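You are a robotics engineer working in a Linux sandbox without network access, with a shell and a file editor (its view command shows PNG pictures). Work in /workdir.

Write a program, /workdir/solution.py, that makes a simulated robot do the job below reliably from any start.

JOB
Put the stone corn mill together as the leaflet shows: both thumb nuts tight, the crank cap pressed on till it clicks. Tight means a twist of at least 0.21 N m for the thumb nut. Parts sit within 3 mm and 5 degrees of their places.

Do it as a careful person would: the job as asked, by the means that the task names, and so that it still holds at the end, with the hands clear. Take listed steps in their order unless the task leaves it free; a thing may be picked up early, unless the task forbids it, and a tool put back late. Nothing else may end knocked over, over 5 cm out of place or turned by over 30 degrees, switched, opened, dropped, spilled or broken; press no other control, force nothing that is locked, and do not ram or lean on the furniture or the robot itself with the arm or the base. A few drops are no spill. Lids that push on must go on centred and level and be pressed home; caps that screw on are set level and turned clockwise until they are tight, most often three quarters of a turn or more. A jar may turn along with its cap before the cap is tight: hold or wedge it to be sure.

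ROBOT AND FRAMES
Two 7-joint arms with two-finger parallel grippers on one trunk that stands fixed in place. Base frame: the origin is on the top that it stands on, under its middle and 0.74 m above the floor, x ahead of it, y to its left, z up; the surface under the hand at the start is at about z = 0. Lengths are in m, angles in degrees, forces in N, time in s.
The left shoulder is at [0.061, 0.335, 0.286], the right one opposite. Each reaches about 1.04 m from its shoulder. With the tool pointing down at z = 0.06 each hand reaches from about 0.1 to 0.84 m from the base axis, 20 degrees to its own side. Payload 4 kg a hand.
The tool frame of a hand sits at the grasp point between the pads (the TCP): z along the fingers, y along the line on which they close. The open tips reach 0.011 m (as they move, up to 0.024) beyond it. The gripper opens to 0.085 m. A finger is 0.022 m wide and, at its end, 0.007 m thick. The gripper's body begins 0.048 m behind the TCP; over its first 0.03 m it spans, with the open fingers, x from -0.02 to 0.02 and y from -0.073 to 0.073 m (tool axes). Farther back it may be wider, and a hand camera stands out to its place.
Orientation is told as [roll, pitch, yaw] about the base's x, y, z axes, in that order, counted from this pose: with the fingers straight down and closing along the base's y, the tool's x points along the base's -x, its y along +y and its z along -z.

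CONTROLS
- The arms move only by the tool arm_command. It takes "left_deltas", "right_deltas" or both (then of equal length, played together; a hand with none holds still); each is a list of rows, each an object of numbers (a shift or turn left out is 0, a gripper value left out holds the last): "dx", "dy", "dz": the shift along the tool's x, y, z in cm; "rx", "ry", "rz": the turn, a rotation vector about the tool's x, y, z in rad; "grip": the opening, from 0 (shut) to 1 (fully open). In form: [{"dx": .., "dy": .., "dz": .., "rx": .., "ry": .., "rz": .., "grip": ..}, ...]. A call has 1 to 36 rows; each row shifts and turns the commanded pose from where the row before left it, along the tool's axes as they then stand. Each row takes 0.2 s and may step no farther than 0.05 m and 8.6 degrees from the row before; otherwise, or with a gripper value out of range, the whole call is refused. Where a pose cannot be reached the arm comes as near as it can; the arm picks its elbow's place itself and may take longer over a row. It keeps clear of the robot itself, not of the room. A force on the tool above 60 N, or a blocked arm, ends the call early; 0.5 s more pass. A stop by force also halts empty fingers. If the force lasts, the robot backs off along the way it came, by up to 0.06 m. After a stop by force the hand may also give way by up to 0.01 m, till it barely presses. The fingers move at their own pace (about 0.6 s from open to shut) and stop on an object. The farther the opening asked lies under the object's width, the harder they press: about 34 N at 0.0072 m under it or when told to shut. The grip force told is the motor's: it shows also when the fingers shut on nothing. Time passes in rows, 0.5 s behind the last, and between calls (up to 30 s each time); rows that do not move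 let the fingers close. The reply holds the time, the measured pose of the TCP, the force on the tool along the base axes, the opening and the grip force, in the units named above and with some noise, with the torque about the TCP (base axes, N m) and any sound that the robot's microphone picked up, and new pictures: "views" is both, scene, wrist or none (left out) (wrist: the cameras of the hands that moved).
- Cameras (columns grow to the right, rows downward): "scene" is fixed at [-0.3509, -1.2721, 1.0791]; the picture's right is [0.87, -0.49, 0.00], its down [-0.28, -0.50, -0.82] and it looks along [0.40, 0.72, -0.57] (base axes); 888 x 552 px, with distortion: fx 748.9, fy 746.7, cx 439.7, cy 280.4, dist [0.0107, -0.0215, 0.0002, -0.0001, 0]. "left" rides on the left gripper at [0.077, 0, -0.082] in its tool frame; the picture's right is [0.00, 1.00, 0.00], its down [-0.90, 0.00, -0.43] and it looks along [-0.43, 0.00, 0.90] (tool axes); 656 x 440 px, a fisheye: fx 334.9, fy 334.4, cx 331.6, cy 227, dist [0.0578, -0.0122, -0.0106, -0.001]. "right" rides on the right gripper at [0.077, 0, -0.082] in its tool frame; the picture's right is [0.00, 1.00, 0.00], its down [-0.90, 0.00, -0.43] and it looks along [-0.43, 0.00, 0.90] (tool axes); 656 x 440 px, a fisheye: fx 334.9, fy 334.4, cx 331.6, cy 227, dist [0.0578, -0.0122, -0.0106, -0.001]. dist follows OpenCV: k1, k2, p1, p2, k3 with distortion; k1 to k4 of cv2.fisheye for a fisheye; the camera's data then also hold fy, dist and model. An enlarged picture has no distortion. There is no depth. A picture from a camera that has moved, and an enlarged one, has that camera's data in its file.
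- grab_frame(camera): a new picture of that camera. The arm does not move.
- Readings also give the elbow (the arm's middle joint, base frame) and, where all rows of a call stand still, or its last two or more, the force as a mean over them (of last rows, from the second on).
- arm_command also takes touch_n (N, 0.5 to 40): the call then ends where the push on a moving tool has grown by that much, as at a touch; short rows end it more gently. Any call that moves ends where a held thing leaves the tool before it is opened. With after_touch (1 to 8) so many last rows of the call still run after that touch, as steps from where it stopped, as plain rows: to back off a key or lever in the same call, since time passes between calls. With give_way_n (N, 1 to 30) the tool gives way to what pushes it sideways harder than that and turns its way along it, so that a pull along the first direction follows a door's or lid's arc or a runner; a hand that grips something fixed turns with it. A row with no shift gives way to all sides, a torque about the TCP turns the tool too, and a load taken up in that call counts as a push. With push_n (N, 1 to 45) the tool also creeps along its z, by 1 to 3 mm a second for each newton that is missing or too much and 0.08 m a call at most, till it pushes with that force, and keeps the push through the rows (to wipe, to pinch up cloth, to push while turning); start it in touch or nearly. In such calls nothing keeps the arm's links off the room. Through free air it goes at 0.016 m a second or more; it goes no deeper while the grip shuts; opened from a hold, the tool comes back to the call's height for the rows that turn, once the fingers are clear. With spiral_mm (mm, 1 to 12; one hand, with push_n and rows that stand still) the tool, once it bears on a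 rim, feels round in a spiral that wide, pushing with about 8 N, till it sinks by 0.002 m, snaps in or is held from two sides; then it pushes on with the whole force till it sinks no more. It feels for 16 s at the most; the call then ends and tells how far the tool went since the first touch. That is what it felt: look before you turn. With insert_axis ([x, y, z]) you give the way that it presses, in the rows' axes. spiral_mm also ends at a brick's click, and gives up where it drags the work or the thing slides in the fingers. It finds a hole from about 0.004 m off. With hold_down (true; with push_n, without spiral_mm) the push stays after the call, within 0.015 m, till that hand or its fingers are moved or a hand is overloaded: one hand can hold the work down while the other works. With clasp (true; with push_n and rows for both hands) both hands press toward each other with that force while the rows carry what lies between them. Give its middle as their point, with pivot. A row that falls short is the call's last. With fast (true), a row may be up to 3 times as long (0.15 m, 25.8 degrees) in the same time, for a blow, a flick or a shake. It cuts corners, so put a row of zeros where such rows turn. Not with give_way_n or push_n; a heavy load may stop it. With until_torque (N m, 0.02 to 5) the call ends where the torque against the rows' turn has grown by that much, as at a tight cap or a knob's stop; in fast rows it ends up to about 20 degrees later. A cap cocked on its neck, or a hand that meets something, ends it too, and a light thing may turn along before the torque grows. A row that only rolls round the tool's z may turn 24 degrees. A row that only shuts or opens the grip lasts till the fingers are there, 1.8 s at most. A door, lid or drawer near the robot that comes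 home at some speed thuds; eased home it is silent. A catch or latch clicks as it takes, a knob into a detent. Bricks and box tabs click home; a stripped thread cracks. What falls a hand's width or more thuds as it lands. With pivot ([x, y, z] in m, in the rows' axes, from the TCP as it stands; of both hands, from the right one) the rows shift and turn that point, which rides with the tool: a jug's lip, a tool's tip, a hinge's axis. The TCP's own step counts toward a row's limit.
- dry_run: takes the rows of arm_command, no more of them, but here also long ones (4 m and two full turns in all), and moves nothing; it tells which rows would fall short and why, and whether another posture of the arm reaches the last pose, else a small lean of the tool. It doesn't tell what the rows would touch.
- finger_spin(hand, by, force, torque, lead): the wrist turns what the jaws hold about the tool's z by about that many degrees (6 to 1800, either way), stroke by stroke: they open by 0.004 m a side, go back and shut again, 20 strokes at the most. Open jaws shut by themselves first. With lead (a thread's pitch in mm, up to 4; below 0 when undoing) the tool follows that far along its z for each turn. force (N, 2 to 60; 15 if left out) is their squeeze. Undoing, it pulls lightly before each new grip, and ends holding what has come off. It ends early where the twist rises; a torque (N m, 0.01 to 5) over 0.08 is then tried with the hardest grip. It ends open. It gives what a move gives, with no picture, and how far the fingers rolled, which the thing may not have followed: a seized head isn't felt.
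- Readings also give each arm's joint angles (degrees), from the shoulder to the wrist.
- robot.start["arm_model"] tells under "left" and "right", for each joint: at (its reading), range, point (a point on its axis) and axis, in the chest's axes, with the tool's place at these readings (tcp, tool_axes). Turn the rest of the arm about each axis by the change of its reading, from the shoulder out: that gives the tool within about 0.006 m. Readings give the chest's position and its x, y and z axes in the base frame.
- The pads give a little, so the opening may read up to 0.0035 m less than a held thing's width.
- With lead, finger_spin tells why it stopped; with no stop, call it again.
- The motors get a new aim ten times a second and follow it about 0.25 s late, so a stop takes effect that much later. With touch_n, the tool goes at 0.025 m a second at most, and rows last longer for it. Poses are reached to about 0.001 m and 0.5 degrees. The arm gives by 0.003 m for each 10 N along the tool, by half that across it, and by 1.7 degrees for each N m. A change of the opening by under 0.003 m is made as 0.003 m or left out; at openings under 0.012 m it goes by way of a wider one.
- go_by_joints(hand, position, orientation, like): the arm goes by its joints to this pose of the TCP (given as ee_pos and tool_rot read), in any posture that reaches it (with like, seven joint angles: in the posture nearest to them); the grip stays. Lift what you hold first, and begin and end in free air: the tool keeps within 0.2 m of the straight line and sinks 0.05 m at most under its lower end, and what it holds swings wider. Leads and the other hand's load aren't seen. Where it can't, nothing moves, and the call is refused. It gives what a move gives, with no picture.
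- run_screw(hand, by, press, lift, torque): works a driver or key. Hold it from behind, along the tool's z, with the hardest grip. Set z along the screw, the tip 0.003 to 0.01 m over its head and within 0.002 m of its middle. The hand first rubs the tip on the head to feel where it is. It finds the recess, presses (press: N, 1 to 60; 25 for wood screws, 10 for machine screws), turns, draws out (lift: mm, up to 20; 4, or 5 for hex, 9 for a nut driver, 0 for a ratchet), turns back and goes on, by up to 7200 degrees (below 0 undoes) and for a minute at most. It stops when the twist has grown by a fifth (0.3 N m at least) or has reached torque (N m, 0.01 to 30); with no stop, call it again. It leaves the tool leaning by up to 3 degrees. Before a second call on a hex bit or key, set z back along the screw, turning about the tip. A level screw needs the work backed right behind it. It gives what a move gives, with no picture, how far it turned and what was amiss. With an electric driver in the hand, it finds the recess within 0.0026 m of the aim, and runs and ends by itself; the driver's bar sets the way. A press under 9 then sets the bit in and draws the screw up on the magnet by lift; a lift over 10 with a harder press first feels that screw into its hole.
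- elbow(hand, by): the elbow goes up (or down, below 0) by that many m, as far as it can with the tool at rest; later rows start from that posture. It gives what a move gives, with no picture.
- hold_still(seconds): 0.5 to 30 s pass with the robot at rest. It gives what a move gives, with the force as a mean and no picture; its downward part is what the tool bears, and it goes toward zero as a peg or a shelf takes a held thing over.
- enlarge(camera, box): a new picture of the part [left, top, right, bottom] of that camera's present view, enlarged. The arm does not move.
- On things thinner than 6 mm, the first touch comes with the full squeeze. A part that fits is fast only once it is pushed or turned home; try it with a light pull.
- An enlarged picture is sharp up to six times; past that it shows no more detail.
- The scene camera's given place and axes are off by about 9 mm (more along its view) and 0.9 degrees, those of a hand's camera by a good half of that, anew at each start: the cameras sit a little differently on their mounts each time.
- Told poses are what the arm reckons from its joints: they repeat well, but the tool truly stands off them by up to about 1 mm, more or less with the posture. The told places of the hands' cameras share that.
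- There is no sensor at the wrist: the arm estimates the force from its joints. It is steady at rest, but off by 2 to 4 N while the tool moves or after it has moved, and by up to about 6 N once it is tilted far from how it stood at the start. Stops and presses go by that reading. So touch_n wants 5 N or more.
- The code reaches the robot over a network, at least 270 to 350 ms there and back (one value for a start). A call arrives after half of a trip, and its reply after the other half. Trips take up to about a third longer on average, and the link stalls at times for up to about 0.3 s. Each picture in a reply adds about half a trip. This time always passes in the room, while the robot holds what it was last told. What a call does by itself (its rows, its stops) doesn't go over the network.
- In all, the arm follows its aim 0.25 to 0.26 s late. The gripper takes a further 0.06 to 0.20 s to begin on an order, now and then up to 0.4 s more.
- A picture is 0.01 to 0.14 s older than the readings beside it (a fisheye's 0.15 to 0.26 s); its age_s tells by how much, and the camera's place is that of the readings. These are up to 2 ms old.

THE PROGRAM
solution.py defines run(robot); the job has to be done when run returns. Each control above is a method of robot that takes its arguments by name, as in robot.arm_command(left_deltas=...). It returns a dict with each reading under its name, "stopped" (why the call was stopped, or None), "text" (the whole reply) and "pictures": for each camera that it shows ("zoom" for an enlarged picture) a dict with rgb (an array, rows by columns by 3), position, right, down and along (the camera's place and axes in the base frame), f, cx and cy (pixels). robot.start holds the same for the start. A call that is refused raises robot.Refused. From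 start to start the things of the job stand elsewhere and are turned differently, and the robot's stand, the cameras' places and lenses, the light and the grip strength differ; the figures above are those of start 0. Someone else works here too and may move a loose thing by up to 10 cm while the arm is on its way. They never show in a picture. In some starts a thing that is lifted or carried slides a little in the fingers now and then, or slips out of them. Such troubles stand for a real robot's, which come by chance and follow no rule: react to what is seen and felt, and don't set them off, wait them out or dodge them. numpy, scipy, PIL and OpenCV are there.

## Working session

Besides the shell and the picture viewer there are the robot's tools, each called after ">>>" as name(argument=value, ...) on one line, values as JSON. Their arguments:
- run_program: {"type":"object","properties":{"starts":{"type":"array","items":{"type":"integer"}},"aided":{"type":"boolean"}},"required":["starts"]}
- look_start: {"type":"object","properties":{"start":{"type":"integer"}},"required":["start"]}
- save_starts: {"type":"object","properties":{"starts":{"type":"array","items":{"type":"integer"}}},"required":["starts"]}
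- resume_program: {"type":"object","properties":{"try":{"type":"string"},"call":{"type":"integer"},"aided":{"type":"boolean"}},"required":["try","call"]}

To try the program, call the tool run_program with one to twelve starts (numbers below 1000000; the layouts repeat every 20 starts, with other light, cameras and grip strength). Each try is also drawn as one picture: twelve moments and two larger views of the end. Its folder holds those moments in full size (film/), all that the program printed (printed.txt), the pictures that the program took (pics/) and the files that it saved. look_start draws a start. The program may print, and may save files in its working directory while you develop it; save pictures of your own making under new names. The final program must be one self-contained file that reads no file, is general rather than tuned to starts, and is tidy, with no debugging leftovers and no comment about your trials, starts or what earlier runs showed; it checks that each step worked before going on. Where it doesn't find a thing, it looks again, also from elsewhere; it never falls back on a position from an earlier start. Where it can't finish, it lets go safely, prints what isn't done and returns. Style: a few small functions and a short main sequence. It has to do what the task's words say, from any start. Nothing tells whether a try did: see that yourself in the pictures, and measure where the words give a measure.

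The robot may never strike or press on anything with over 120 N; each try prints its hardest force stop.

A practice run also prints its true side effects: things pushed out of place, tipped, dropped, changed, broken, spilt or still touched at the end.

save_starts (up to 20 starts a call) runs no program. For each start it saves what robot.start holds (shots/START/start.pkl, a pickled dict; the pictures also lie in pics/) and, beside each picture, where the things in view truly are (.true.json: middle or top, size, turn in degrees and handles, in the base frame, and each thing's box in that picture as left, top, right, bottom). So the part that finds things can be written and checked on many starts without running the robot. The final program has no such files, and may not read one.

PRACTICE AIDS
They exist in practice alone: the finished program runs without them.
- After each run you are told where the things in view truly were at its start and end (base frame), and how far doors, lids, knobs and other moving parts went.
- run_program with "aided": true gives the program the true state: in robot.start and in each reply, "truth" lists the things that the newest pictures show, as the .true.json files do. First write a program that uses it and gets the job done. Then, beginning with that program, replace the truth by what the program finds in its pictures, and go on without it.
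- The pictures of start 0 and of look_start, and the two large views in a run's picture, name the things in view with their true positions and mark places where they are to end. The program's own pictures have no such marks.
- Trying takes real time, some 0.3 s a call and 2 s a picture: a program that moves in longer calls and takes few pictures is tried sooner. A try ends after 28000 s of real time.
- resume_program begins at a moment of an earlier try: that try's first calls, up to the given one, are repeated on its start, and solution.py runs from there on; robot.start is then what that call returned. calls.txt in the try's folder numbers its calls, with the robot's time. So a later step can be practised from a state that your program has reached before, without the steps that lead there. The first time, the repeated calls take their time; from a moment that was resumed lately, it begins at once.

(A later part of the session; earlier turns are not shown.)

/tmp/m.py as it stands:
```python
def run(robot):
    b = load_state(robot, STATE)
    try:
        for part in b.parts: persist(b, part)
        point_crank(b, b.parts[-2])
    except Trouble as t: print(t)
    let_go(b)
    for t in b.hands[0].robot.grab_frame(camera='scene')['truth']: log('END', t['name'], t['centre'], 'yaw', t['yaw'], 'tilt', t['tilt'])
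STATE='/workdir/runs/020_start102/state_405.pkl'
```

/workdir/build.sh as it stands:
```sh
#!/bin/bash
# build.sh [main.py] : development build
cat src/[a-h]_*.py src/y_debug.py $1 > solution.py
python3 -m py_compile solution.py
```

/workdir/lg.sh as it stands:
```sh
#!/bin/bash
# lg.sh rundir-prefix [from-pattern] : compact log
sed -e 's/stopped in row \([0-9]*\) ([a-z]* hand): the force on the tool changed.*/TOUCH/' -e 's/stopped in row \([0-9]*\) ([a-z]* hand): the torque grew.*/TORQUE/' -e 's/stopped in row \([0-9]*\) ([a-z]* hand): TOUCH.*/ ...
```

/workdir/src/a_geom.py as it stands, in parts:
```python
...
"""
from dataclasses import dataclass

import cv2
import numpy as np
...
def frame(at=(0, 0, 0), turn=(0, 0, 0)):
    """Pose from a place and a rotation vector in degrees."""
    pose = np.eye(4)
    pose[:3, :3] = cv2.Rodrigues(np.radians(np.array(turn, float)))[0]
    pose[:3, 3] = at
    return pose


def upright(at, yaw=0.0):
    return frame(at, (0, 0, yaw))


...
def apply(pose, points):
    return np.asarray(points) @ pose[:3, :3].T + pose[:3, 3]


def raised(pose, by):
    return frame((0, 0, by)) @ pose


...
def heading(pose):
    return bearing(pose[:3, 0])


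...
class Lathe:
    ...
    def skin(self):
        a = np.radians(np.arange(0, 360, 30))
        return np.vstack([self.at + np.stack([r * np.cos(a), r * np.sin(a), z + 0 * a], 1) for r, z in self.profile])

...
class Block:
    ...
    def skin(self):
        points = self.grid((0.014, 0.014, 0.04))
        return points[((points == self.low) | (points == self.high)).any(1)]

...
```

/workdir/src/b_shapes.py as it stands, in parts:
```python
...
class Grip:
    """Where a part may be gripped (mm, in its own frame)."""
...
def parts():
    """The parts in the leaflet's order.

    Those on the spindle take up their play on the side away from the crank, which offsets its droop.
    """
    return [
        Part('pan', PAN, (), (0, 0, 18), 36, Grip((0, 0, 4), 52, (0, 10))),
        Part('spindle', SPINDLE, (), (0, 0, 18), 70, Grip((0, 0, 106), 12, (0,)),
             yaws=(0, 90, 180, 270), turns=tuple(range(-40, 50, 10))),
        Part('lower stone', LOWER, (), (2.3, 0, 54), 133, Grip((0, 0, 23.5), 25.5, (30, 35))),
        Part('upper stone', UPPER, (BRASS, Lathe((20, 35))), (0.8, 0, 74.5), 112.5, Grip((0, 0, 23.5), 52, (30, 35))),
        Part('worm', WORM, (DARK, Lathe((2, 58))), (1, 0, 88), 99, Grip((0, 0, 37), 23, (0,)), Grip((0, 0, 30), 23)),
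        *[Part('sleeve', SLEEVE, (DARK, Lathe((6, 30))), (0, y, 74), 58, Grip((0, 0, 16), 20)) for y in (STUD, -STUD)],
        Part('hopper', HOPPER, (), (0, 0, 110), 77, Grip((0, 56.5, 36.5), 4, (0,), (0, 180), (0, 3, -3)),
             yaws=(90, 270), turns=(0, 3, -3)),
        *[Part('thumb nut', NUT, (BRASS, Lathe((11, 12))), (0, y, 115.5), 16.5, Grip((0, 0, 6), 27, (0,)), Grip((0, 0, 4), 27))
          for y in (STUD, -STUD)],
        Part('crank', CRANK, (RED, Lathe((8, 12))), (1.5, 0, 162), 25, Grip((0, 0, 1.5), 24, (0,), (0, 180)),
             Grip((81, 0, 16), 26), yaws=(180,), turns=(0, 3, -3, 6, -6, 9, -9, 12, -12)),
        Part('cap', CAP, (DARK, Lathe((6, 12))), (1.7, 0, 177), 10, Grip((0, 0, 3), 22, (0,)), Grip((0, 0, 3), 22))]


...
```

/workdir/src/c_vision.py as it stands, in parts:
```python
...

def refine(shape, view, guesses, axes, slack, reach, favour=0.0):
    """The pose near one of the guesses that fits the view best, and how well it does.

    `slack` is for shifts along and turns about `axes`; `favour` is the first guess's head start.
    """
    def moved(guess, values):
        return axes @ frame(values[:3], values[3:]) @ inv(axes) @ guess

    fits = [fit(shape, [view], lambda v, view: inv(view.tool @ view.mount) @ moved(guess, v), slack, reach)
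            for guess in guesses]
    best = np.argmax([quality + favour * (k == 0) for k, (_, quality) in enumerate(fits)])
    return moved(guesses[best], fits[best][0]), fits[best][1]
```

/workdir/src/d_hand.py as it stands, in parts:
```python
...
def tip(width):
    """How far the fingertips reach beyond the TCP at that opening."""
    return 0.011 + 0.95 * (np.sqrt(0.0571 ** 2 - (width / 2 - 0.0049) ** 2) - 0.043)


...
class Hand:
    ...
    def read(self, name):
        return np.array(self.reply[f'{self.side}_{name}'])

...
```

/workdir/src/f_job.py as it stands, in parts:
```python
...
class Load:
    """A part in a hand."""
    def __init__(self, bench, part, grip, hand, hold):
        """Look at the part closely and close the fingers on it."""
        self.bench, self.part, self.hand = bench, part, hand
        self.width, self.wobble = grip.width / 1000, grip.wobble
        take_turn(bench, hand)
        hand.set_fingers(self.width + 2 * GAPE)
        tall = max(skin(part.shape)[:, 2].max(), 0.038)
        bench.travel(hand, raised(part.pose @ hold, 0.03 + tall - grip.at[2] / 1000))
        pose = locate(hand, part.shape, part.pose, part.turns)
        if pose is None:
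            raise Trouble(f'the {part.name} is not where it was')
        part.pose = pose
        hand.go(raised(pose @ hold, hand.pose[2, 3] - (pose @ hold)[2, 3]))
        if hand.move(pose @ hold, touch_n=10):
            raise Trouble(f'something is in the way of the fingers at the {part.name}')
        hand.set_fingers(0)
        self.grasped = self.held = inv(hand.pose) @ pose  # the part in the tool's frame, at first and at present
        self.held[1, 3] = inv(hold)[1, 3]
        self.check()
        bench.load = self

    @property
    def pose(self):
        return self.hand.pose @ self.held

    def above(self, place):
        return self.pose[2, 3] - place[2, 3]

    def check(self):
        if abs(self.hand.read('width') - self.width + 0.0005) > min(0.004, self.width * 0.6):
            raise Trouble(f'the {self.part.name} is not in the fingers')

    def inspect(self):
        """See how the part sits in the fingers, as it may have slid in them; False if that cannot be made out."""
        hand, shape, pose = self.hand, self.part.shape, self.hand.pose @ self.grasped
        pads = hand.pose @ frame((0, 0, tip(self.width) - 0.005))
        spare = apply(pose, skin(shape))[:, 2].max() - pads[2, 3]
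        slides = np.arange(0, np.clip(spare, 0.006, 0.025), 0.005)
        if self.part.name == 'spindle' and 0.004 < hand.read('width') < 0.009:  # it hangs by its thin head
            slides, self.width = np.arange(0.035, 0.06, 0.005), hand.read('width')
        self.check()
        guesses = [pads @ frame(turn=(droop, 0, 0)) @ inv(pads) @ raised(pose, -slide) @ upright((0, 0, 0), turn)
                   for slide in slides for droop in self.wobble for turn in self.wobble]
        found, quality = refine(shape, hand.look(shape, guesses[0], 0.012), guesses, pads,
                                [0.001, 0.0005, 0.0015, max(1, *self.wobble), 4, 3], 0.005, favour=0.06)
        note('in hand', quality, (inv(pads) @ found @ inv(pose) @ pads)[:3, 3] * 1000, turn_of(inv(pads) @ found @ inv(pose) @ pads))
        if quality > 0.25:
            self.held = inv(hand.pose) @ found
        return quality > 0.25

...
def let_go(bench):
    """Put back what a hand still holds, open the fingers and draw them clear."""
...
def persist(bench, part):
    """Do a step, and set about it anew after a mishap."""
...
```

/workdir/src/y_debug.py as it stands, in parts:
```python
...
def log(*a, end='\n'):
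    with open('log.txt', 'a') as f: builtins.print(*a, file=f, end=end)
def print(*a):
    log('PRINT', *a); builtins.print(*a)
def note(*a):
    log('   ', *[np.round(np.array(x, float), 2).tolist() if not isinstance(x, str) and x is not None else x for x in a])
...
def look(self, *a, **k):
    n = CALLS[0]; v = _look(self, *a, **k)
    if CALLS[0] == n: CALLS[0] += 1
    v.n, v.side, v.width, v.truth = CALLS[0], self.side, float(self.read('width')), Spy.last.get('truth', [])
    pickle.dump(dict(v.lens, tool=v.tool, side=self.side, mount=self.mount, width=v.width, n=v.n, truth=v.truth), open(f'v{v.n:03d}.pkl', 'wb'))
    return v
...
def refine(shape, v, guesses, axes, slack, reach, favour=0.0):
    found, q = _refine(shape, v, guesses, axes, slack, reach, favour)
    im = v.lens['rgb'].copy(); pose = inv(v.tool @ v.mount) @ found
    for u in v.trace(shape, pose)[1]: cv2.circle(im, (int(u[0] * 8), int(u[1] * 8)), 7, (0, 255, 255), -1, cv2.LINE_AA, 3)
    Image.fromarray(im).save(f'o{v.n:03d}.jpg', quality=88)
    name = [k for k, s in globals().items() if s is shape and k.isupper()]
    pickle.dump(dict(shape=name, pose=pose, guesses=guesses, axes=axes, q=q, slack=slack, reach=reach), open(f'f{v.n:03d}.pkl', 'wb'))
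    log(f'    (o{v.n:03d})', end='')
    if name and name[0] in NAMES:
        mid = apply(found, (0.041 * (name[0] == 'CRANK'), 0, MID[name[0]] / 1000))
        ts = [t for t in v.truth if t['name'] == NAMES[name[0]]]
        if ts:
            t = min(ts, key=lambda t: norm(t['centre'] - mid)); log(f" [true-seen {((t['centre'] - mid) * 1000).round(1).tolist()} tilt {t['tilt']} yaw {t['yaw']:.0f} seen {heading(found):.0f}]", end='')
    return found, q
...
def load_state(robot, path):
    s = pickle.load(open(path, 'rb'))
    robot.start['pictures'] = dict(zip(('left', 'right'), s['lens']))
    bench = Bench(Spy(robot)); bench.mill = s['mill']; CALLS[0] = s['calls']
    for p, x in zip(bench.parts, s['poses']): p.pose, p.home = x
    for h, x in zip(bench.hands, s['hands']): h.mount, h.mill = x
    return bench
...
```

```bash
cd /workdir && cat > m7.py <<'E'
_init = Load.__init__
def init(self, bench, part, grip, hand, hold):
    if part.name != 'spindle': return _init(self, bench, part, grip, hand, hold)
    _init(self, bench, part, Grip((0, 0, 106 + UP), 8, (0,)), hand, raised(hold, UP / 1000))
    self.width = 0.012; self.grasped = self.held = inv(hand.pose) @ raised(self.pose, UP / 1000)
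Load.__init__ = init
def run(robot):
    b = load_state(robot, STATE)
    try:
        for part in b.parts[:2]: persist(b, part)
    except Trouble as t: print(t)
    let_go(b)
E
(cat m7.py; echo "STATE='/workdir/runs/024_start211/state_69.pkl'; UP=47") > /tmp/m.py; ./build.sh /tmp/m.py; W=150 ./lg.sh 024_start211 "state 213" | grep "stroke\|above\|in hand\|locate\|=====" | head -70 | awk '{printf "%s; ", $0}' | sed 's/  */ /g'
```

```text
 (o217) [true-seen [0.6,0.0,0.5] tilt 0 yaw -176 seen -0] locate 0.6 [-0.65,-0.0] -0.0; (o223) [true-seen [0.8,0.3,0.1] tilt 0 yaw -161 seen 15] in hand 0.63 [0.18,0.12,-0.24] [0.12,-0.05,-0.0]; above 8.15; stroke 7.92 0.0; stroke 7.29 0.07; stroke 6.67 0.02; stroke 6.04 -0.02; stroke 5.42 -0.04; stroke 4.79 0.01; stroke 4.17 0.02; stroke 3.54 0.03; stroke 2.92 -0.12; stroke 2.29 0.01; stroke 1.66 0.01; stroke 1.04 0.0; stroke 0.42 0.12; stroke -0.21 0.08; stroke -0.83 0.15; stroke -0.99 0.23; stroke -1.14 0.17; stroke -1.3 0.02; stroke -1.46 0.11; stroke -1.61 0.17; stroke -1.77 0.07; stroke -1.93 0.06; stroke -2.08 0.04; stroke -2.24 0.25; stroke -2.39 0.08; stroke -2.55 0.09; stroke -2.71 -0.02; stroke -2.86 0.23; stroke -3.02 0.19; stroke -3.18 0.12; stroke -3.33 -0.03; stroke -3.49 0.21; stroke -3.64 0.14; stroke -3.8 0.09; stroke -3.96 -0.1; stroke -4.11 0.13; stroke -4.27 0.13; stroke -4.43 0.09; stroke -4.58 -0.06; stroke -4.74 0.27; ===== thumb nut; (o390) [true-seen [-0.0,-0.0,0.5] tilt 0 yaw -30 seen -0] locate 0.75 [-1.97,0.05] -0.01; (o396) [true-seen [-0.1,0.3,-0.3] tilt 1 yaw -45 seen -15] in hand 0.65 [0.07,0.07,-0.13] [-0.24,-0.13,0.42]; above 0.02; (o403) [true-seen [-0.1,0.4,0.5] tilt 0 yaw -46 seen -15] locate 0.74 [-0.01,-0.33] -0.02; (o409) [true-seen [-0.6,0.5,-0.1] tilt 0 yaw 14 seen 45] in hand 0.75 [0.11,0.14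,-0.13] [0.09,-0.17,0.02]; above 7.83; stroke 7.44 0.03; stroke 6.81 -0.07; stroke 6.19 0.02; stroke 5.56 -0.05; stroke 4.94 0.04; stroke 4.32 -0.02; stroke 3.69 0.0; stroke 3.07 0.02; stroke 2.44 0.03; stroke 1.82 -0.05; stroke 1.19 -0.11; stroke 0.57 0.04; stroke -0.06 0.23; stroke -0.21 0.12; stroke -0.37 0.04; stroke -0.52 0.27; ===== crank; (o482) [true-seen [0.9,0.7,-0.0] tilt 0 yaw 26 seen 26] locate 0.66 [-0.75,-1.75] 1.11; (o488) [true-seen [-0.4,-0.2,0.3] tilt 0 yaw 180 seen 180] in hand 0.57 [0.22,0.04,0.13] [-0.0,0.25,0.25]; (o490) [true-seen [-1.1,0.5,0.5] tilt 1 yaw -89 seen -2] locate 0.68 [2.85,-0.46] -2.21; 
```

>>> resume_program(try="024_start211", call=69, aided=true)

```text
start 211: the program ran to its end; ended at 270 s after 30 calls; force stops 0; side effects: none; picture: runs/025_start211/film.png
truly, at the start (base frame, m): masa pan middle [0.442, 0.305, 0.027], turned -90.0 degrees; mill spindle middle [0.482, 0.175, 0.097], turned -90.0 degrees; lower millstone middle [0.25, 0.352, 0.029], turned 145.0 degrees; upper millstone middle [0.277, 0.19, 0.03], turned -90.0 degrees; feed worm middle [0.525, 0.202, 0.041], turned 5.0 degrees; spacer sleeve middle [0.293, -0.284, 0.03], turned 116.0 degrees; spacer sleeve middle [0.226, -0.075, 0.03], turned -38.0 degrees; mill hopper middle [0.462, -0.252, 0.035], turned -90.0 degrees; mill crank middle [0.322, -0.181, 0.034], turned 26.0 degrees; thumb nut middle [0.31, -0.332, 0.021], turned -30.0 degrees; thumb nut middle [0.247, -0.281, 0.021], turned 170.0 degrees; crank cap middle [0.228, -0.185, 0.02], turned 91.0 degrees; mill foot middle [0.372, 0.01, 0.078], turned -90.0 degrees; white parts board middle [0.372, 0.01, 0.024], turned -90.0 degrees; mill leaflet middle [0.653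, 0.016, 0.133], turned -91.0 degrees
truly, at the end (base frame, m): masa pan middle [0.373, 0.009, 0.045], turned -135.0 degrees; mill spindle middle [0.372, 0.01, 0.115], turned -120.0 degrees; lower millstone middle [0.25, 0.352, 0.029], turned 145.0 degrees; upper millstone middle [0.277, 0.19, 0.03], turned -90.0 degrees; feed worm middle [0.525, 0.202, 0.041], turned 5.0 degrees; spacer sleeve middle [0.293, -0.284, 0.03], turned 116.0 degrees; spacer sleeve middle [0.226, -0.075, 0.03], turned -38.0 degrees; mill hopper middle [0.462, -0.252, 0.035], turned -90.0 degrees; mill crank middle [0.322, -0.181, 0.034], turned 26.0 degrees; thumb nut middle [0.31, -0.332, 0.021], turned -30.0 degrees; thumb nut middle [0.247, -0.281, 0.021], turned 170.0 degrees; crank cap middle [0.228, -0.185, 0.02], turned 91.0 degrees; mill foot middle [0.372, 0.01, 0.078], turned -90.0 degrees; white parts board middle [0.372, 0.01, 0.024], turned -90.0 degrees; red salsa jar middle [0.252, -0.485, 0.036], turned -100.0 degrees; green salsa jar middle [0.272, -0.575, 0.036], turned -98.0 degrees
```

```bash
cd /workdir && W=200 ./lg.sh 025_start211 | grep -v "^#.*grip'" | head -32; grep -l finger_spin *.py src_bak1/*.py runs/*/solution.py | tr '\n' ' '
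```

```text
    ===== spindle
== state 69 after call 69
#71 t192 l  p[482.7,175.0,235.0] d[0.7,-0.2,-0.4] F[1,-1,-1] w19.6 ey0.29  
    (o072) [true-seen [0.4,0.2,0.5] tilt 0 yaw -90 seen -5]    locate 0.83 [-0.36,-0.38] -4.57
#73 t195 l  p[482.5,174.9,234.1] d[0.9,0.1,-0.9] F[2,-1,-1] w19.6 ey0.29  
#74 t198 l {'touch_n': 10} p[481.7,174.2,188.9] d[0.1,-0.6,-0.5] F[0,-1,1] w19.6 ey0.29  
#76 t201 l  p[481.7,173.7,233.8] d[0.0,-0.8,-0.4] F[1,1,-2] w11.2 ey0.29  
#77 t205 l  p[371.5,9.9,260.0] d[0.0,0.5,-0.2] F[1,1,-3] w11.2 ey0.24  
    (o078) [true-seen [0.1,-0.2,-47.7] tilt 0 yaw -86 seen -0]    in hand 0.45 [-0.15,0.06,-0.39] [-0.11,-0.18,-0.02]
#79 t207 l  p[372.0,9.4,260.1] d[0.4,0.0,0.1] F[1,0,-3] w11.2 ey0.23  
#80 t212 l {'touch_n': 7} p[372.3,9.0,207.1] d[0.6,-0.4,53.7] F[0,1,0] w11.2 ey0.22 TOUCH
    above 47.3
    (o081) [true-seen [0.6,-0.0,-27.6] tilt 0 yaw -86 seen -0]    in hand 0.53 [-0.69,0.06,18.82] [-0.25,-0.04,0.13]
#82 t217 l  p[371.6,9.2,279.3] d[-0.7,0.2,0.3] F[-1,1,-3] w11.2 ey0.24  
    (o083) [true-seen [0.6,0.4,-47.8] tilt 0 yaw -86 seen 0]    in hand 0.46 [-0.57,0.1,-1.25] [-0.22,1.36,-0.06]
#84 t219 l  p[371.9,9.2,279.5] d[-0.5,0.3,0.2] F[0,1,-4] w11.2 ey0.24  
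#85 t226 l {'touch_n': 7} p[373.3,9.0,207.2] d[1.1,-0.0,34.1] F[1,1,0] w11.2 ey0.22 TOUCH
    above 48.27
    (o086) [true-seen [0.9,0.0,-26.8] tilt 1 yaw -88 seen -0]    in hand 0.52 [0.17,-0.02,19.71] [-0.22,0.1,0.3]
#87 t244 l {'push_n': 10,'spiral_mm': 4} p[371.0,8.4,204.5] d[-2.3,-0.6,-2.7] F[0,0,4] w8.0 ey0.22  {'the left tool went since the first touch': [-0.0028,0.0002,-0.0027]}
    TEXT ['the left tool went since the first touch: [-0.0028,0.0002,-0.0027]']
#88 t246 l {'touch_n': 7} p[371.3,8.1,203.7] d[0.3,-0.3,53.8] F[1,0,-3] w8.0 ey0.22 TOUCH
    above 23.8
#89 t250 l  p[369.9,8.7,281.2] d[-1.4,0.6,1.3] F[0,0,-4] w8.0 ey0.24  
    (o090) [true-seen [0.5,0.4,-0.4] tilt 1 yaw -117 seen 3]    in hand 0.83 [0.96,-0.15,43.11] [0.65,1.41,-0.03]
#91 t252 l  p[372.6,8.8,281.5] d[0.4,-0.7,0.3] F[0,0,-3] w8.0 ey0.24  
#92 t259 l {'touch_n': 7} p[372.6,8.4,203.3] d[0.3,-0.9,27.3] F[1,0,0] w8.0 ey0.22 TOUCH
    above -0.02
#94 t262 l  p[372.8,8.5,303.5] d[0.1,0.1,0.3] F[1,0,-2] w19.6 ey0.24  
    (o095) [true-seen [0.6,0.2,0.3] tilt 0 yaw -120 seen -30]    seated 0.8 [0.21,-0.19,0.16] [-0.06,-0.02,10.06]
#97 t267 l  p[372.8,8.6,303.2] d[0.0,0.0,0.1] F[0,0,-2] w31.6 ey0.24  
#99 t269 r  p[400.5,-475.5,340.2] d[0.0,0.0,0.0] F[-1,1,0] w85.2 ey-0.37  
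runs/013_start21/solution.py runs/013_start22/solution.py runs/013_start23/solution.py runs/013_start24/solution.py runs/013_start25/solution.py runs/013_start26/solution.py runs/013_start27/solution.py runs/013_start28/solution.py runs/013_start29/solution.py runs/013_start30/solution.py runs/013_start31/solution.py runs/013_start33/solution.py runs/017_start65/solution.py 
```

```bash
cd /workdir && cat > st2.py <<'E'
import glob,re,sys,numpy as np
for f in sorted(sum([glob.glob(f'runs/{p}*/log.txt') for p in sys.argv[1:]],[])):
    S=[]; g=[]
    for l in open(f):
        if '=====' in l: S.append([])
        m=re.search(r'stroke (\S+) (\S+)',l)
        if m: S[-1].append((float(m.group(1)),float(m.group(2))))
    print(f[5:17],' | '.join(f"n{len(s)} "+' '.join(f'{t*100:.0f}' for g,t in s[12:][:14]) for s in S if s))
E
python3 st2.py 022 024
```

```text
022_start100 n14 50 43 | n14 50 50
022_start103 n14 50 31 | n17 50 22 18 -8 50
022_start106 n14 50 35 | n14 50 50
022_start107 n45 10 9 50 24 8 -4 17 18 13 1 11 21 13 2 | n24 21 15 12 21 13 4 -4 21 14 5 -2 31
022_start110 n15 5 50 50 | n14 50 50
022_start112 n14 39 50 | n14 50 50
022_start113 n14 50 50 | n14 50 50
022_start114 n14 50 32 | n14 31 50
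022_start115 n14 50 50 | n14 50 36
022_start116 n16 50 7 2 29 | n16 15 33 16 50
022_start117 n14 50 50 | n14 50 50
022_start43/ n15 50 8 50 | n14 50 53
024_start204 n14 50 50 | n14 50 50
024_start205 n14 50 50 | n14 50 50
024_start206 n14 50 50 | n14 50 50
024_start211 n40 12 8 15 23 17 2 11 17 7 6 4 25 8 9 | n16 23 12 4 27
```

```bash
cd /workdir && python3 - <<'E'
def sub(p, a, b):
    s=open(p).read(); assert s.count(a)==1, (p, a, s.count(a)); open(p,'w').write(s.replace(a,b))
V='src/c_vision.py'; J='src/f_job.py'; S='src/b_shapes.py'
sub(V,'reach, favour=0.0):','reach, handicaps=0):')
sub(V,"`favour` is the first guess's head start.","unlikely guesses are given handicaps.")
sub(V,"np.argmax([quality + favour * (k == 0) for k, (_, quality) in enumerate(fits)])","np.argmax(np.array([quality for _, quality in fits]) - handicaps)")
sub(S,"Grip((0, 0, 106), 12, (0,))","Grip((0, 0, 106), 10, (0,))")
s=open(J).read()
a=s.index("        hand, shape, pose = self.hand, self.part.shape, self.hand.pose @ self.grasped"); b=s.index("        note('in hand'")
s=s[:a]+'''        self.check()
        hand, shape, pose = self.hand, self.part.shape, self.hand.pose @ self.grasped
        pads = hand.pose @ frame((0, 0, tip(self.width) - 0.005))
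        spare = apply(pose, skin(shape))[:, 2].max() - pads[2, 3]
        shifts = list(product(np.arange(0, max(spare, 0.006), 0.005), self.wobble, self.wobble))
        guesses = [pads @ frame(turn=(droop, 0, 0)) @ inv(pads) @ raised(pose, -slide) @ upright((0, 0, 0), turn)
                   for slide, droop, turn in shifts]
        found, quality = refine(shape, hand.look(shape, pose, 0.012), guesses, pads,
                                [0.001, 0.0005, 0.0015, max(1, *self.wobble), 4, 3], 0.005,
                                [0.04 * any(shift) + 4 * shift[0] for shift in shifts])
'''+s[b:]
open(J,'w').write(s)
sub('src/a_geom.py',"from dataclasses import dataclass\n","from dataclasses import dataclass\nfrom itertools import product\n")
E
cat > st3.py <<'E'
import glob,re,sys,numpy as np
for f in sorted(sum([glob.glob(f'runs/{p}*/log.txt') for p in sys.argv[1:]],[])):
    S=[]; yaw=None; out=[]; ends=[]
    for l in open(f):
        if '=====' in l: S=[]
        m=re.search(r'yaw (\S+) seen \S+\]\s+in hand',l)
        if m: yaw=float(m.group(1))
        m=re.search(r'above (\S+)',l)
        if m: ab=float(m.group(1))
        m=re.search(r'stroke (\S+) (\S+)',l)
        if m: S.append(float(m.group(2)))
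        m=re.search(r'yaw (\S+) seen \S+\]\s+seated',l)
        if m and S: out.append(f"n{len(S)} above {ab:.1f} turn {(yaw-float(m.group(1)))%360:.0f}"); S=[]
    print(f[5:17],' | '.join(out))
E
python3 st3.py 019 020 022 024
```

```text
019_start34/ n14 above 8.0 turn 27 | n14 above 7.7 turn 26
019_start35/ n17 above 7.9 turn 21 | n14 above 7.9 turn 20
019_start36/ n16 above 7.9 turn 23 | n16 above 8.0 turn 21
019_start38/ n16 above 8.2 turn 20 | n17 above 7.8 turn 18
019_start41/ n14 above 8.0 turn 24 | n14 above 8.0 turn 24
019_start65/ n42 above 8.3 turn 20 | n39 above 8.0 turn 26
019_start77/ n14 above 7.7 turn 26 | n14 above 7.9 turn 27
019_start79/ n14 above 8.1 turn 23 | n14 above 8.0 turn 23
020_start100 
020_start101 n19 above 8.0 turn 19 | n15 above 8.1 turn 19
020_start102 n29 above 7.6 turn 18 | n15 above 7.9 turn 15
020_start103 n15 above 7.8 turn 20 | n15 above 7.9 turn 20
020_start104 n14 above 7.8 turn 22 | n15 above 7.7 turn 24
020_start105 n18 above 8.0 turn 21 | n14 above 7.9 turn 23
020_start106 n14 above 8.3 turn 23 | n14 above 7.7 turn 24
020_start107 
020_start108 n14 above 7.9 turn 24 | n14 above 7.9 turn 26
020_start109 n16 above 8.2 turn 21 | n15 above 8.0 turn 21
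020_start110 n15 above 8.1 turn 23 | n17 above 7.8 turn 23
020_start111 n17 above 7.8 turn 19 | n21 above 8.0 turn 20
022_start100 n14 above 7.8 turn 20 | n14 above 8.0 turn 21
022_start103 n14 above 7.9 turn 21 | n17 above 7.8 turn 21
022_start106 n14 above 7.9 turn 24 | n14 above 7.8 turn 23
022_start107 n45 above 8.1 turn 26 | n24 above 8.1 turn 18
022_start110 n15 above 8.1 turn 22 | n14 above 8.1 turn 22
022_start112 n14 above 8.0 turn 22 | n14 above 8.2 turn 22
022_start113 n14 above 7.7 turn 24 | n14 above 7.6 turn 23
022_start114 n14 above 7.7 turn 21 | n14 above 7.9 turn 22
022_start115 n14 above 8.1 turn 26 | n14 above 8.0 turn 27
022_start116 n16 above 7.8 turn 20 | n16 above 7.9 turn 21
022_start117 n14 above 8.0 turn 23 | n14 above 8.2 turn 23
022_start43/ n15 above 8.2 turn 26 | n14 above 8.1 turn 25
024_start204 n14 above 7.9 turn 24 | n14 above 7.9 turn 25
024_start205 n14 above 7.9 turn 24 | n14 above 8.1 turn 25
024_start206 n14 above 7.8 turn 25 | n14 above 7.9 turn 23
024_start211 n40 above 8.2 turn 22 | n16 above 7.8 turn 18
```

```bash
cd /workdir && sed -i 's/reach, favour=0.0):/reach, handicaps=0):/; s/slack, reach, favour)/slack, reach, handicaps)/' src/y_debug.py && W=170 ./lg.sh 024_start205 "===== thumb" | awk '/===== thumb/{n++} n==1' | grep -n "" | sed -n '1,14p;72,100p'
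```

```text
1:    ===== thumb nut
2:== state 178 after call 178
3:#179 t458 r {'grip': 39.0} p[426.0,-39.5,288.4] d[0.0,-0.3,0.2] F[1,-1,0] w38.9 ey-0.22  
4:#180 t463 r  p[310.2,-390.3,103.5] d[0.2,-0.3,-0.3] F[0,0,3] w38.9 ey-0.32  
5:    (o181) [true-seen [-0.4,-0.4,0.5] tilt 0 yaw -16 seen 0]    locate 0.72 [0.36,-0.64] 0.0
6:#182 t464 r  p[310.2,-390.3,102.6] d[-0.2,0.3,-0.9] F[0,0,4] w38.9 ey-0.32  
7:#183 t468 r {'touch_n': 10} p[310.7,-390.5,41.4] d[0.3,0.1,-0.4] F[0,-2,2] w38.9 ey-0.34  
8:#184 t470 r {'grip': 0.0} p[310.7,-390.5,41.4] d[0.2,0.1,-0.3] F[0,-2,1] w27.7 ey-0.34  
9:#185 t471 r  p[310.2,-390.7,61.7] d[-0.3,-0.1,0.1] F[1,1,0] w27.7 ey-0.33  
10:#186 t478 r  p[371.6,57.1,202.0] d[-0.4,0.4,-1.4] F[1,-1,2] w27.7 ey-0.16  
11:    (o187) [true-seen [0.7,0.1,-0.0] tilt 0 yaw 14 seen 30]    in hand 0.69 [0.05,-0.06,0.09] [-0.0,0.0,0.02]
12:#188 t480 r  p[371.5,57.2,200.5] d[-0.5,0.6,-1.5] F[1,0,2] w27.7 ey-0.16  
13:#189 t484 r {'touch_n': 7} p[372.0,56.4,164.9] d[0.5,-0.8,37.9] F[0,-1,2] w27.7 ey-0.15 TOUCH
14:    above 7.91
72:    stroke 1.94 0.07
73:#228 t622 r  p[372.0,56.7,157.9] d[0.4,-0.1,-1.0] F[0,1,2] w36.7 ey-0.18  
74:#229 t623 r {'grip': 0.0} p[371.8,56.6,158.0] d[0.1,-0.1,-0.6] F[0,0,2] w27.7 ey-0.18  
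75:#230 t629 r {'until_torque': 0.5} p[371.9,56.4,157.5] d[0.1,0.3,-0.8] F[3,-1,0] w27.7 ey-0.11  
76:#231 t630 r {'grip': 36.0} p[371.3,57.3,158.3] d[-0.6,1.1,0.3] F[1,0,0] w36.7 ey-0.11  
77:    twist -0.01 -0.12
78:    stroke 1.31 0.11
79:#232 t636 r  p[371.9,57.0,158.1] d[0.3,0.2,-0.2] F[0,1,1] w36.7 ey-0.18  
80:#233 t637 r {'grip': 0.0} p[371.7,56.8,158.1] d[0.0,-0.0,-0.1] F[-1,0,1] w27.7 ey-0.18  
81:#234 t643 r {'until_torque': 0.5} p[371.9,56.2,157.4] d[0.1,0.1,-0.3] F[2,-3,1] w27.7 ey-0.11  
82:#235 t644 r {'grip': 36.0} p[371.3,57.0,158.6] d[-0.6,0.9,1.0] F[1,-2,0] w36.7 ey-0.11  
83:    twist 0.07 0.02
84:    stroke 0.69 0.05
85:#236 t650 r  p[371.6,56.6,158.2] d[0.0,-0.2,0.5] F[1,0,3] w36.7 ey-0.18  
86:#237 t651 r {'grip': 0.0} p[371.7,56.6,158.1] d[0.1,-0.1,0.2] F[0,0,3] w27.7 ey-0.18  
87:#238 t656 r {'until_torque': 0.5} p[372.0,56.8,157.8] d[0.2,0.7,0.7] F[0,-1,1] w26.6 ey-0.14 TORQUE
88:#239 t657 r {'grip': 36.0} p[372.0,56.8,157.7] d[0.0,0.0,-0.1] F[0,-1,1] w36.0 ey-0.14  
89:    twist -0.17 0.09
90:    stroke 0.3 0.5
91:#240 t661 r  p[372.5,56.9,157.7] d[0.9,0.1,0.4] F[0,0,3] w36.0 ey-0.18  
92:#241 t663 r {'grip': 0.0} p[371.9,56.2,157.7] d[0.0,-0.6,0.3] F[-2,-3,5] w26.6 ey-0.18  
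93:#242 t664 r {'until_torque': 0.5} p[371.7,56.8,157.6] d[-0.1,0.0,0.5] F[-1,1,1] w26.3 ey-0.18 TORQUE
94:#243 t665 r {'grip': 36.0} p[372.2,56.1,157.6] d[0.5,-0.7,0.0] F[0,1,1] w36.0 ey-0.18  
95:    twist -0.2 -0.05
96:    stroke 0.28 0.5
97:#244 t667 r {'grip': 39.0} p[372.1,56.1,157.6] d[0.2,-0.5,0.0] F[0,1,1] w38.9 ey-0.18  
98:#245 t668 r  p[372.2,55.6,204.8] d[0.1,-0.5,0.7] F[1,0,0] w38.9 ey-0.19  
99:    (o246) [true-seen [0.4,-0.5,-0.7] tilt 0 yaw -10 seen 30]    seated 0.72 [-0.1,0.04,0.72] [0.05,0.09,-0.0]
```

```bash
cd /workdir && cat > m8.py <<'E'
def run(robot):
    b = load_state(robot, STATE); h = b.hands[1]
    def nut():
        ts = [t for t in robot.grab_frame(camera='right')['truth'] if t['name'] == 'thumb nut']
        return min(ts, key=lambda t: norm(t['centre'] - h.pose[:3, 3]))['yaw']
    total = 0
    for by in [0, 24, 24, 12] + [4] * 6 + [2] * 16 + [-2] * 8:
        total += by
        h.robot.arm_command(right_deltas=[{'rz': float(np.radians(by))}])
        r = robot.hold_still(seconds=1.0); h.reply = r
        builtins.print(total, round(heading(h.pose), 1), (14 - nut()) % 360, r['right_moment'][2], r['right_width'], end='; ')
E
(cat m8.py; echo "STATE='/workdir/runs/024_start205/state_178.pkl'") > /tmp/m.py; ./build.sh /tmp/m.py
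```

```text
(no output)
```

>>> resume_program(try="024_start205", call=237, aided=true)

```text
start 205: the program ran to its end; ended at 767 s after 102 calls; force stops 0; side effects: ml nut1 is still touched; picture: runs/026_start205/film.png
truly, at the start (base frame, m): masa pan middle [0.509, 0.295, 0.027], turned 109.0 degrees; mill spindle middle [0.482, 0.125, 0.097], turned -90.0 degrees; lower millstone middle [0.269, 0.309, 0.029], turned 14.0 degrees; upper millstone middle [0.277, 0.14, 0.03], turned -90.0 degrees; feed worm middle [0.51, -0.022, 0.041], turned 129.0 degrees; spacer sleeve middle [0.251, -0.407, 0.03], turned 176.0 degrees; spacer sleeve middle [0.232, -0.236, 0.03], turned -15.0 degrees; mill hopper middle [0.485, -0.366, 0.035], turned -151.0 degrees; mill crank middle [0.332, -0.297, 0.034], turned -90.0 degrees; thumb nut middle [0.276, -0.329, 0.021], turned -138.0 degrees; thumb nut middle [0.31, -0.391, 0.021], turned -16.0 degrees; crank cap middle [0.257, 0.03, 0.02], turned -41.0 degrees; mill leaflet middle [0.662, -0.04, 0.133], turned -90.0 degrees; mill foot middle [0.372, -0.04, 0.078], turned -90.0 degrees; white parts board middle [0.372, -0.04, 0.024], turned -90.0 degrees
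truly, at the end (base frame, m): masa pan middle [0.371, -0.04, 0.045], turned 33.0 degrees; mill spindle middle [0.372, -0.04, 0.115], turned -88.0 degrees; lower millstone middle [0.372, -0.04, 0.083], turned 29.0 degrees; upper millstone middle [0.371, -0.041, 0.104], turned -75.0 degrees; feed worm middle [0.372, -0.039, 0.129], turned 135.0 degrees; spacer sleeve middle [0.372, 0.057, 0.104], turned 164.0 degrees; spacer sleeve middle [0.372, -0.136, 0.104], turned -15.0 degrees; mill hopper middle [0.371, -0.04, 0.145], turned -90.0 degrees; mill crank middle [0.332, -0.296, 0.034], turned -90.0 degrees; thumb nut middle [0.276, -0.329, 0.021], turned -138.0 degrees; thumb nut middle [0.372, 0.056, 0.136], turned 4.0 degrees; crank cap middle [0.257, 0.03, 0.02], turned -41.0 degrees; mill foot middle [0.372, -0.04, 0.078], turned -90.0 degrees; white parts board middle [0.372, -0.04, 0.024], turned -90.0 degrees; mill leaflet middle [0.662, -0.04, 0.133], turned -90.0 degrees
0 141.2 280.0 -0.03 0.0277; 24 117.3 303.0 -0.04 0.0277; 48 93.4 327.0 -0.01 0.0277; 60 81.2 339.0 -0.04 0.0277; 64 77.4 343.0 -0.07 0.0277; 68 73.5 347.0 -0.07 0.0277; 72 69.4 351.0 0.02 0.0277; 76 65.5 355.0 0.05 0.0277; 80 61.2 359.0 0.08 0.0277; 84 57.4 3.0 0.0 0.0277; 86 55.4 4.0 -0.03 0.0277; 88 53.5 6.0 -0.06 0.0277; 90 51.5 7.0 0.13 0.0277; 92 49.3 7.0 0.06 0.0274; 94 47.2 7.0 -0.04 0.0274; 96 45.2 7.0 -0.03 0.0266; 98 43.4 8.0 0.03 0.0266; 100 41.4 10.0 0.01 0.0266; 102 39.5 11.0 -0.06 0.0266; 104 37.6 13.0 0.15 0.0263; 106 35.5 14.0 0.12 0.0263; 108 33.6 16.0 0.15 0.0266; 110 31.7 17.0 0.14 0.0266; 112 29.5 19.0 0.21 0.0266; 114 27.7 20.0 0.34 0.0266; 116 25.6 22.0 0.32 0.0266; 114 27.0 22.0 -0.11 0.0266; 112 29.0 21.0 -0.04 0.0263; 110 31.0 20.0 0.05 0.0266; 108 32.9 19.0 0.08 0.0266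; 106 35.2 16.0 -0.12 0.0266; 104 37.1 14.0 -0.13 0.0266; 102 39.1 12.0 -0.04 0.0266; 100 41.1 10.0 0.03 0.0266;
```

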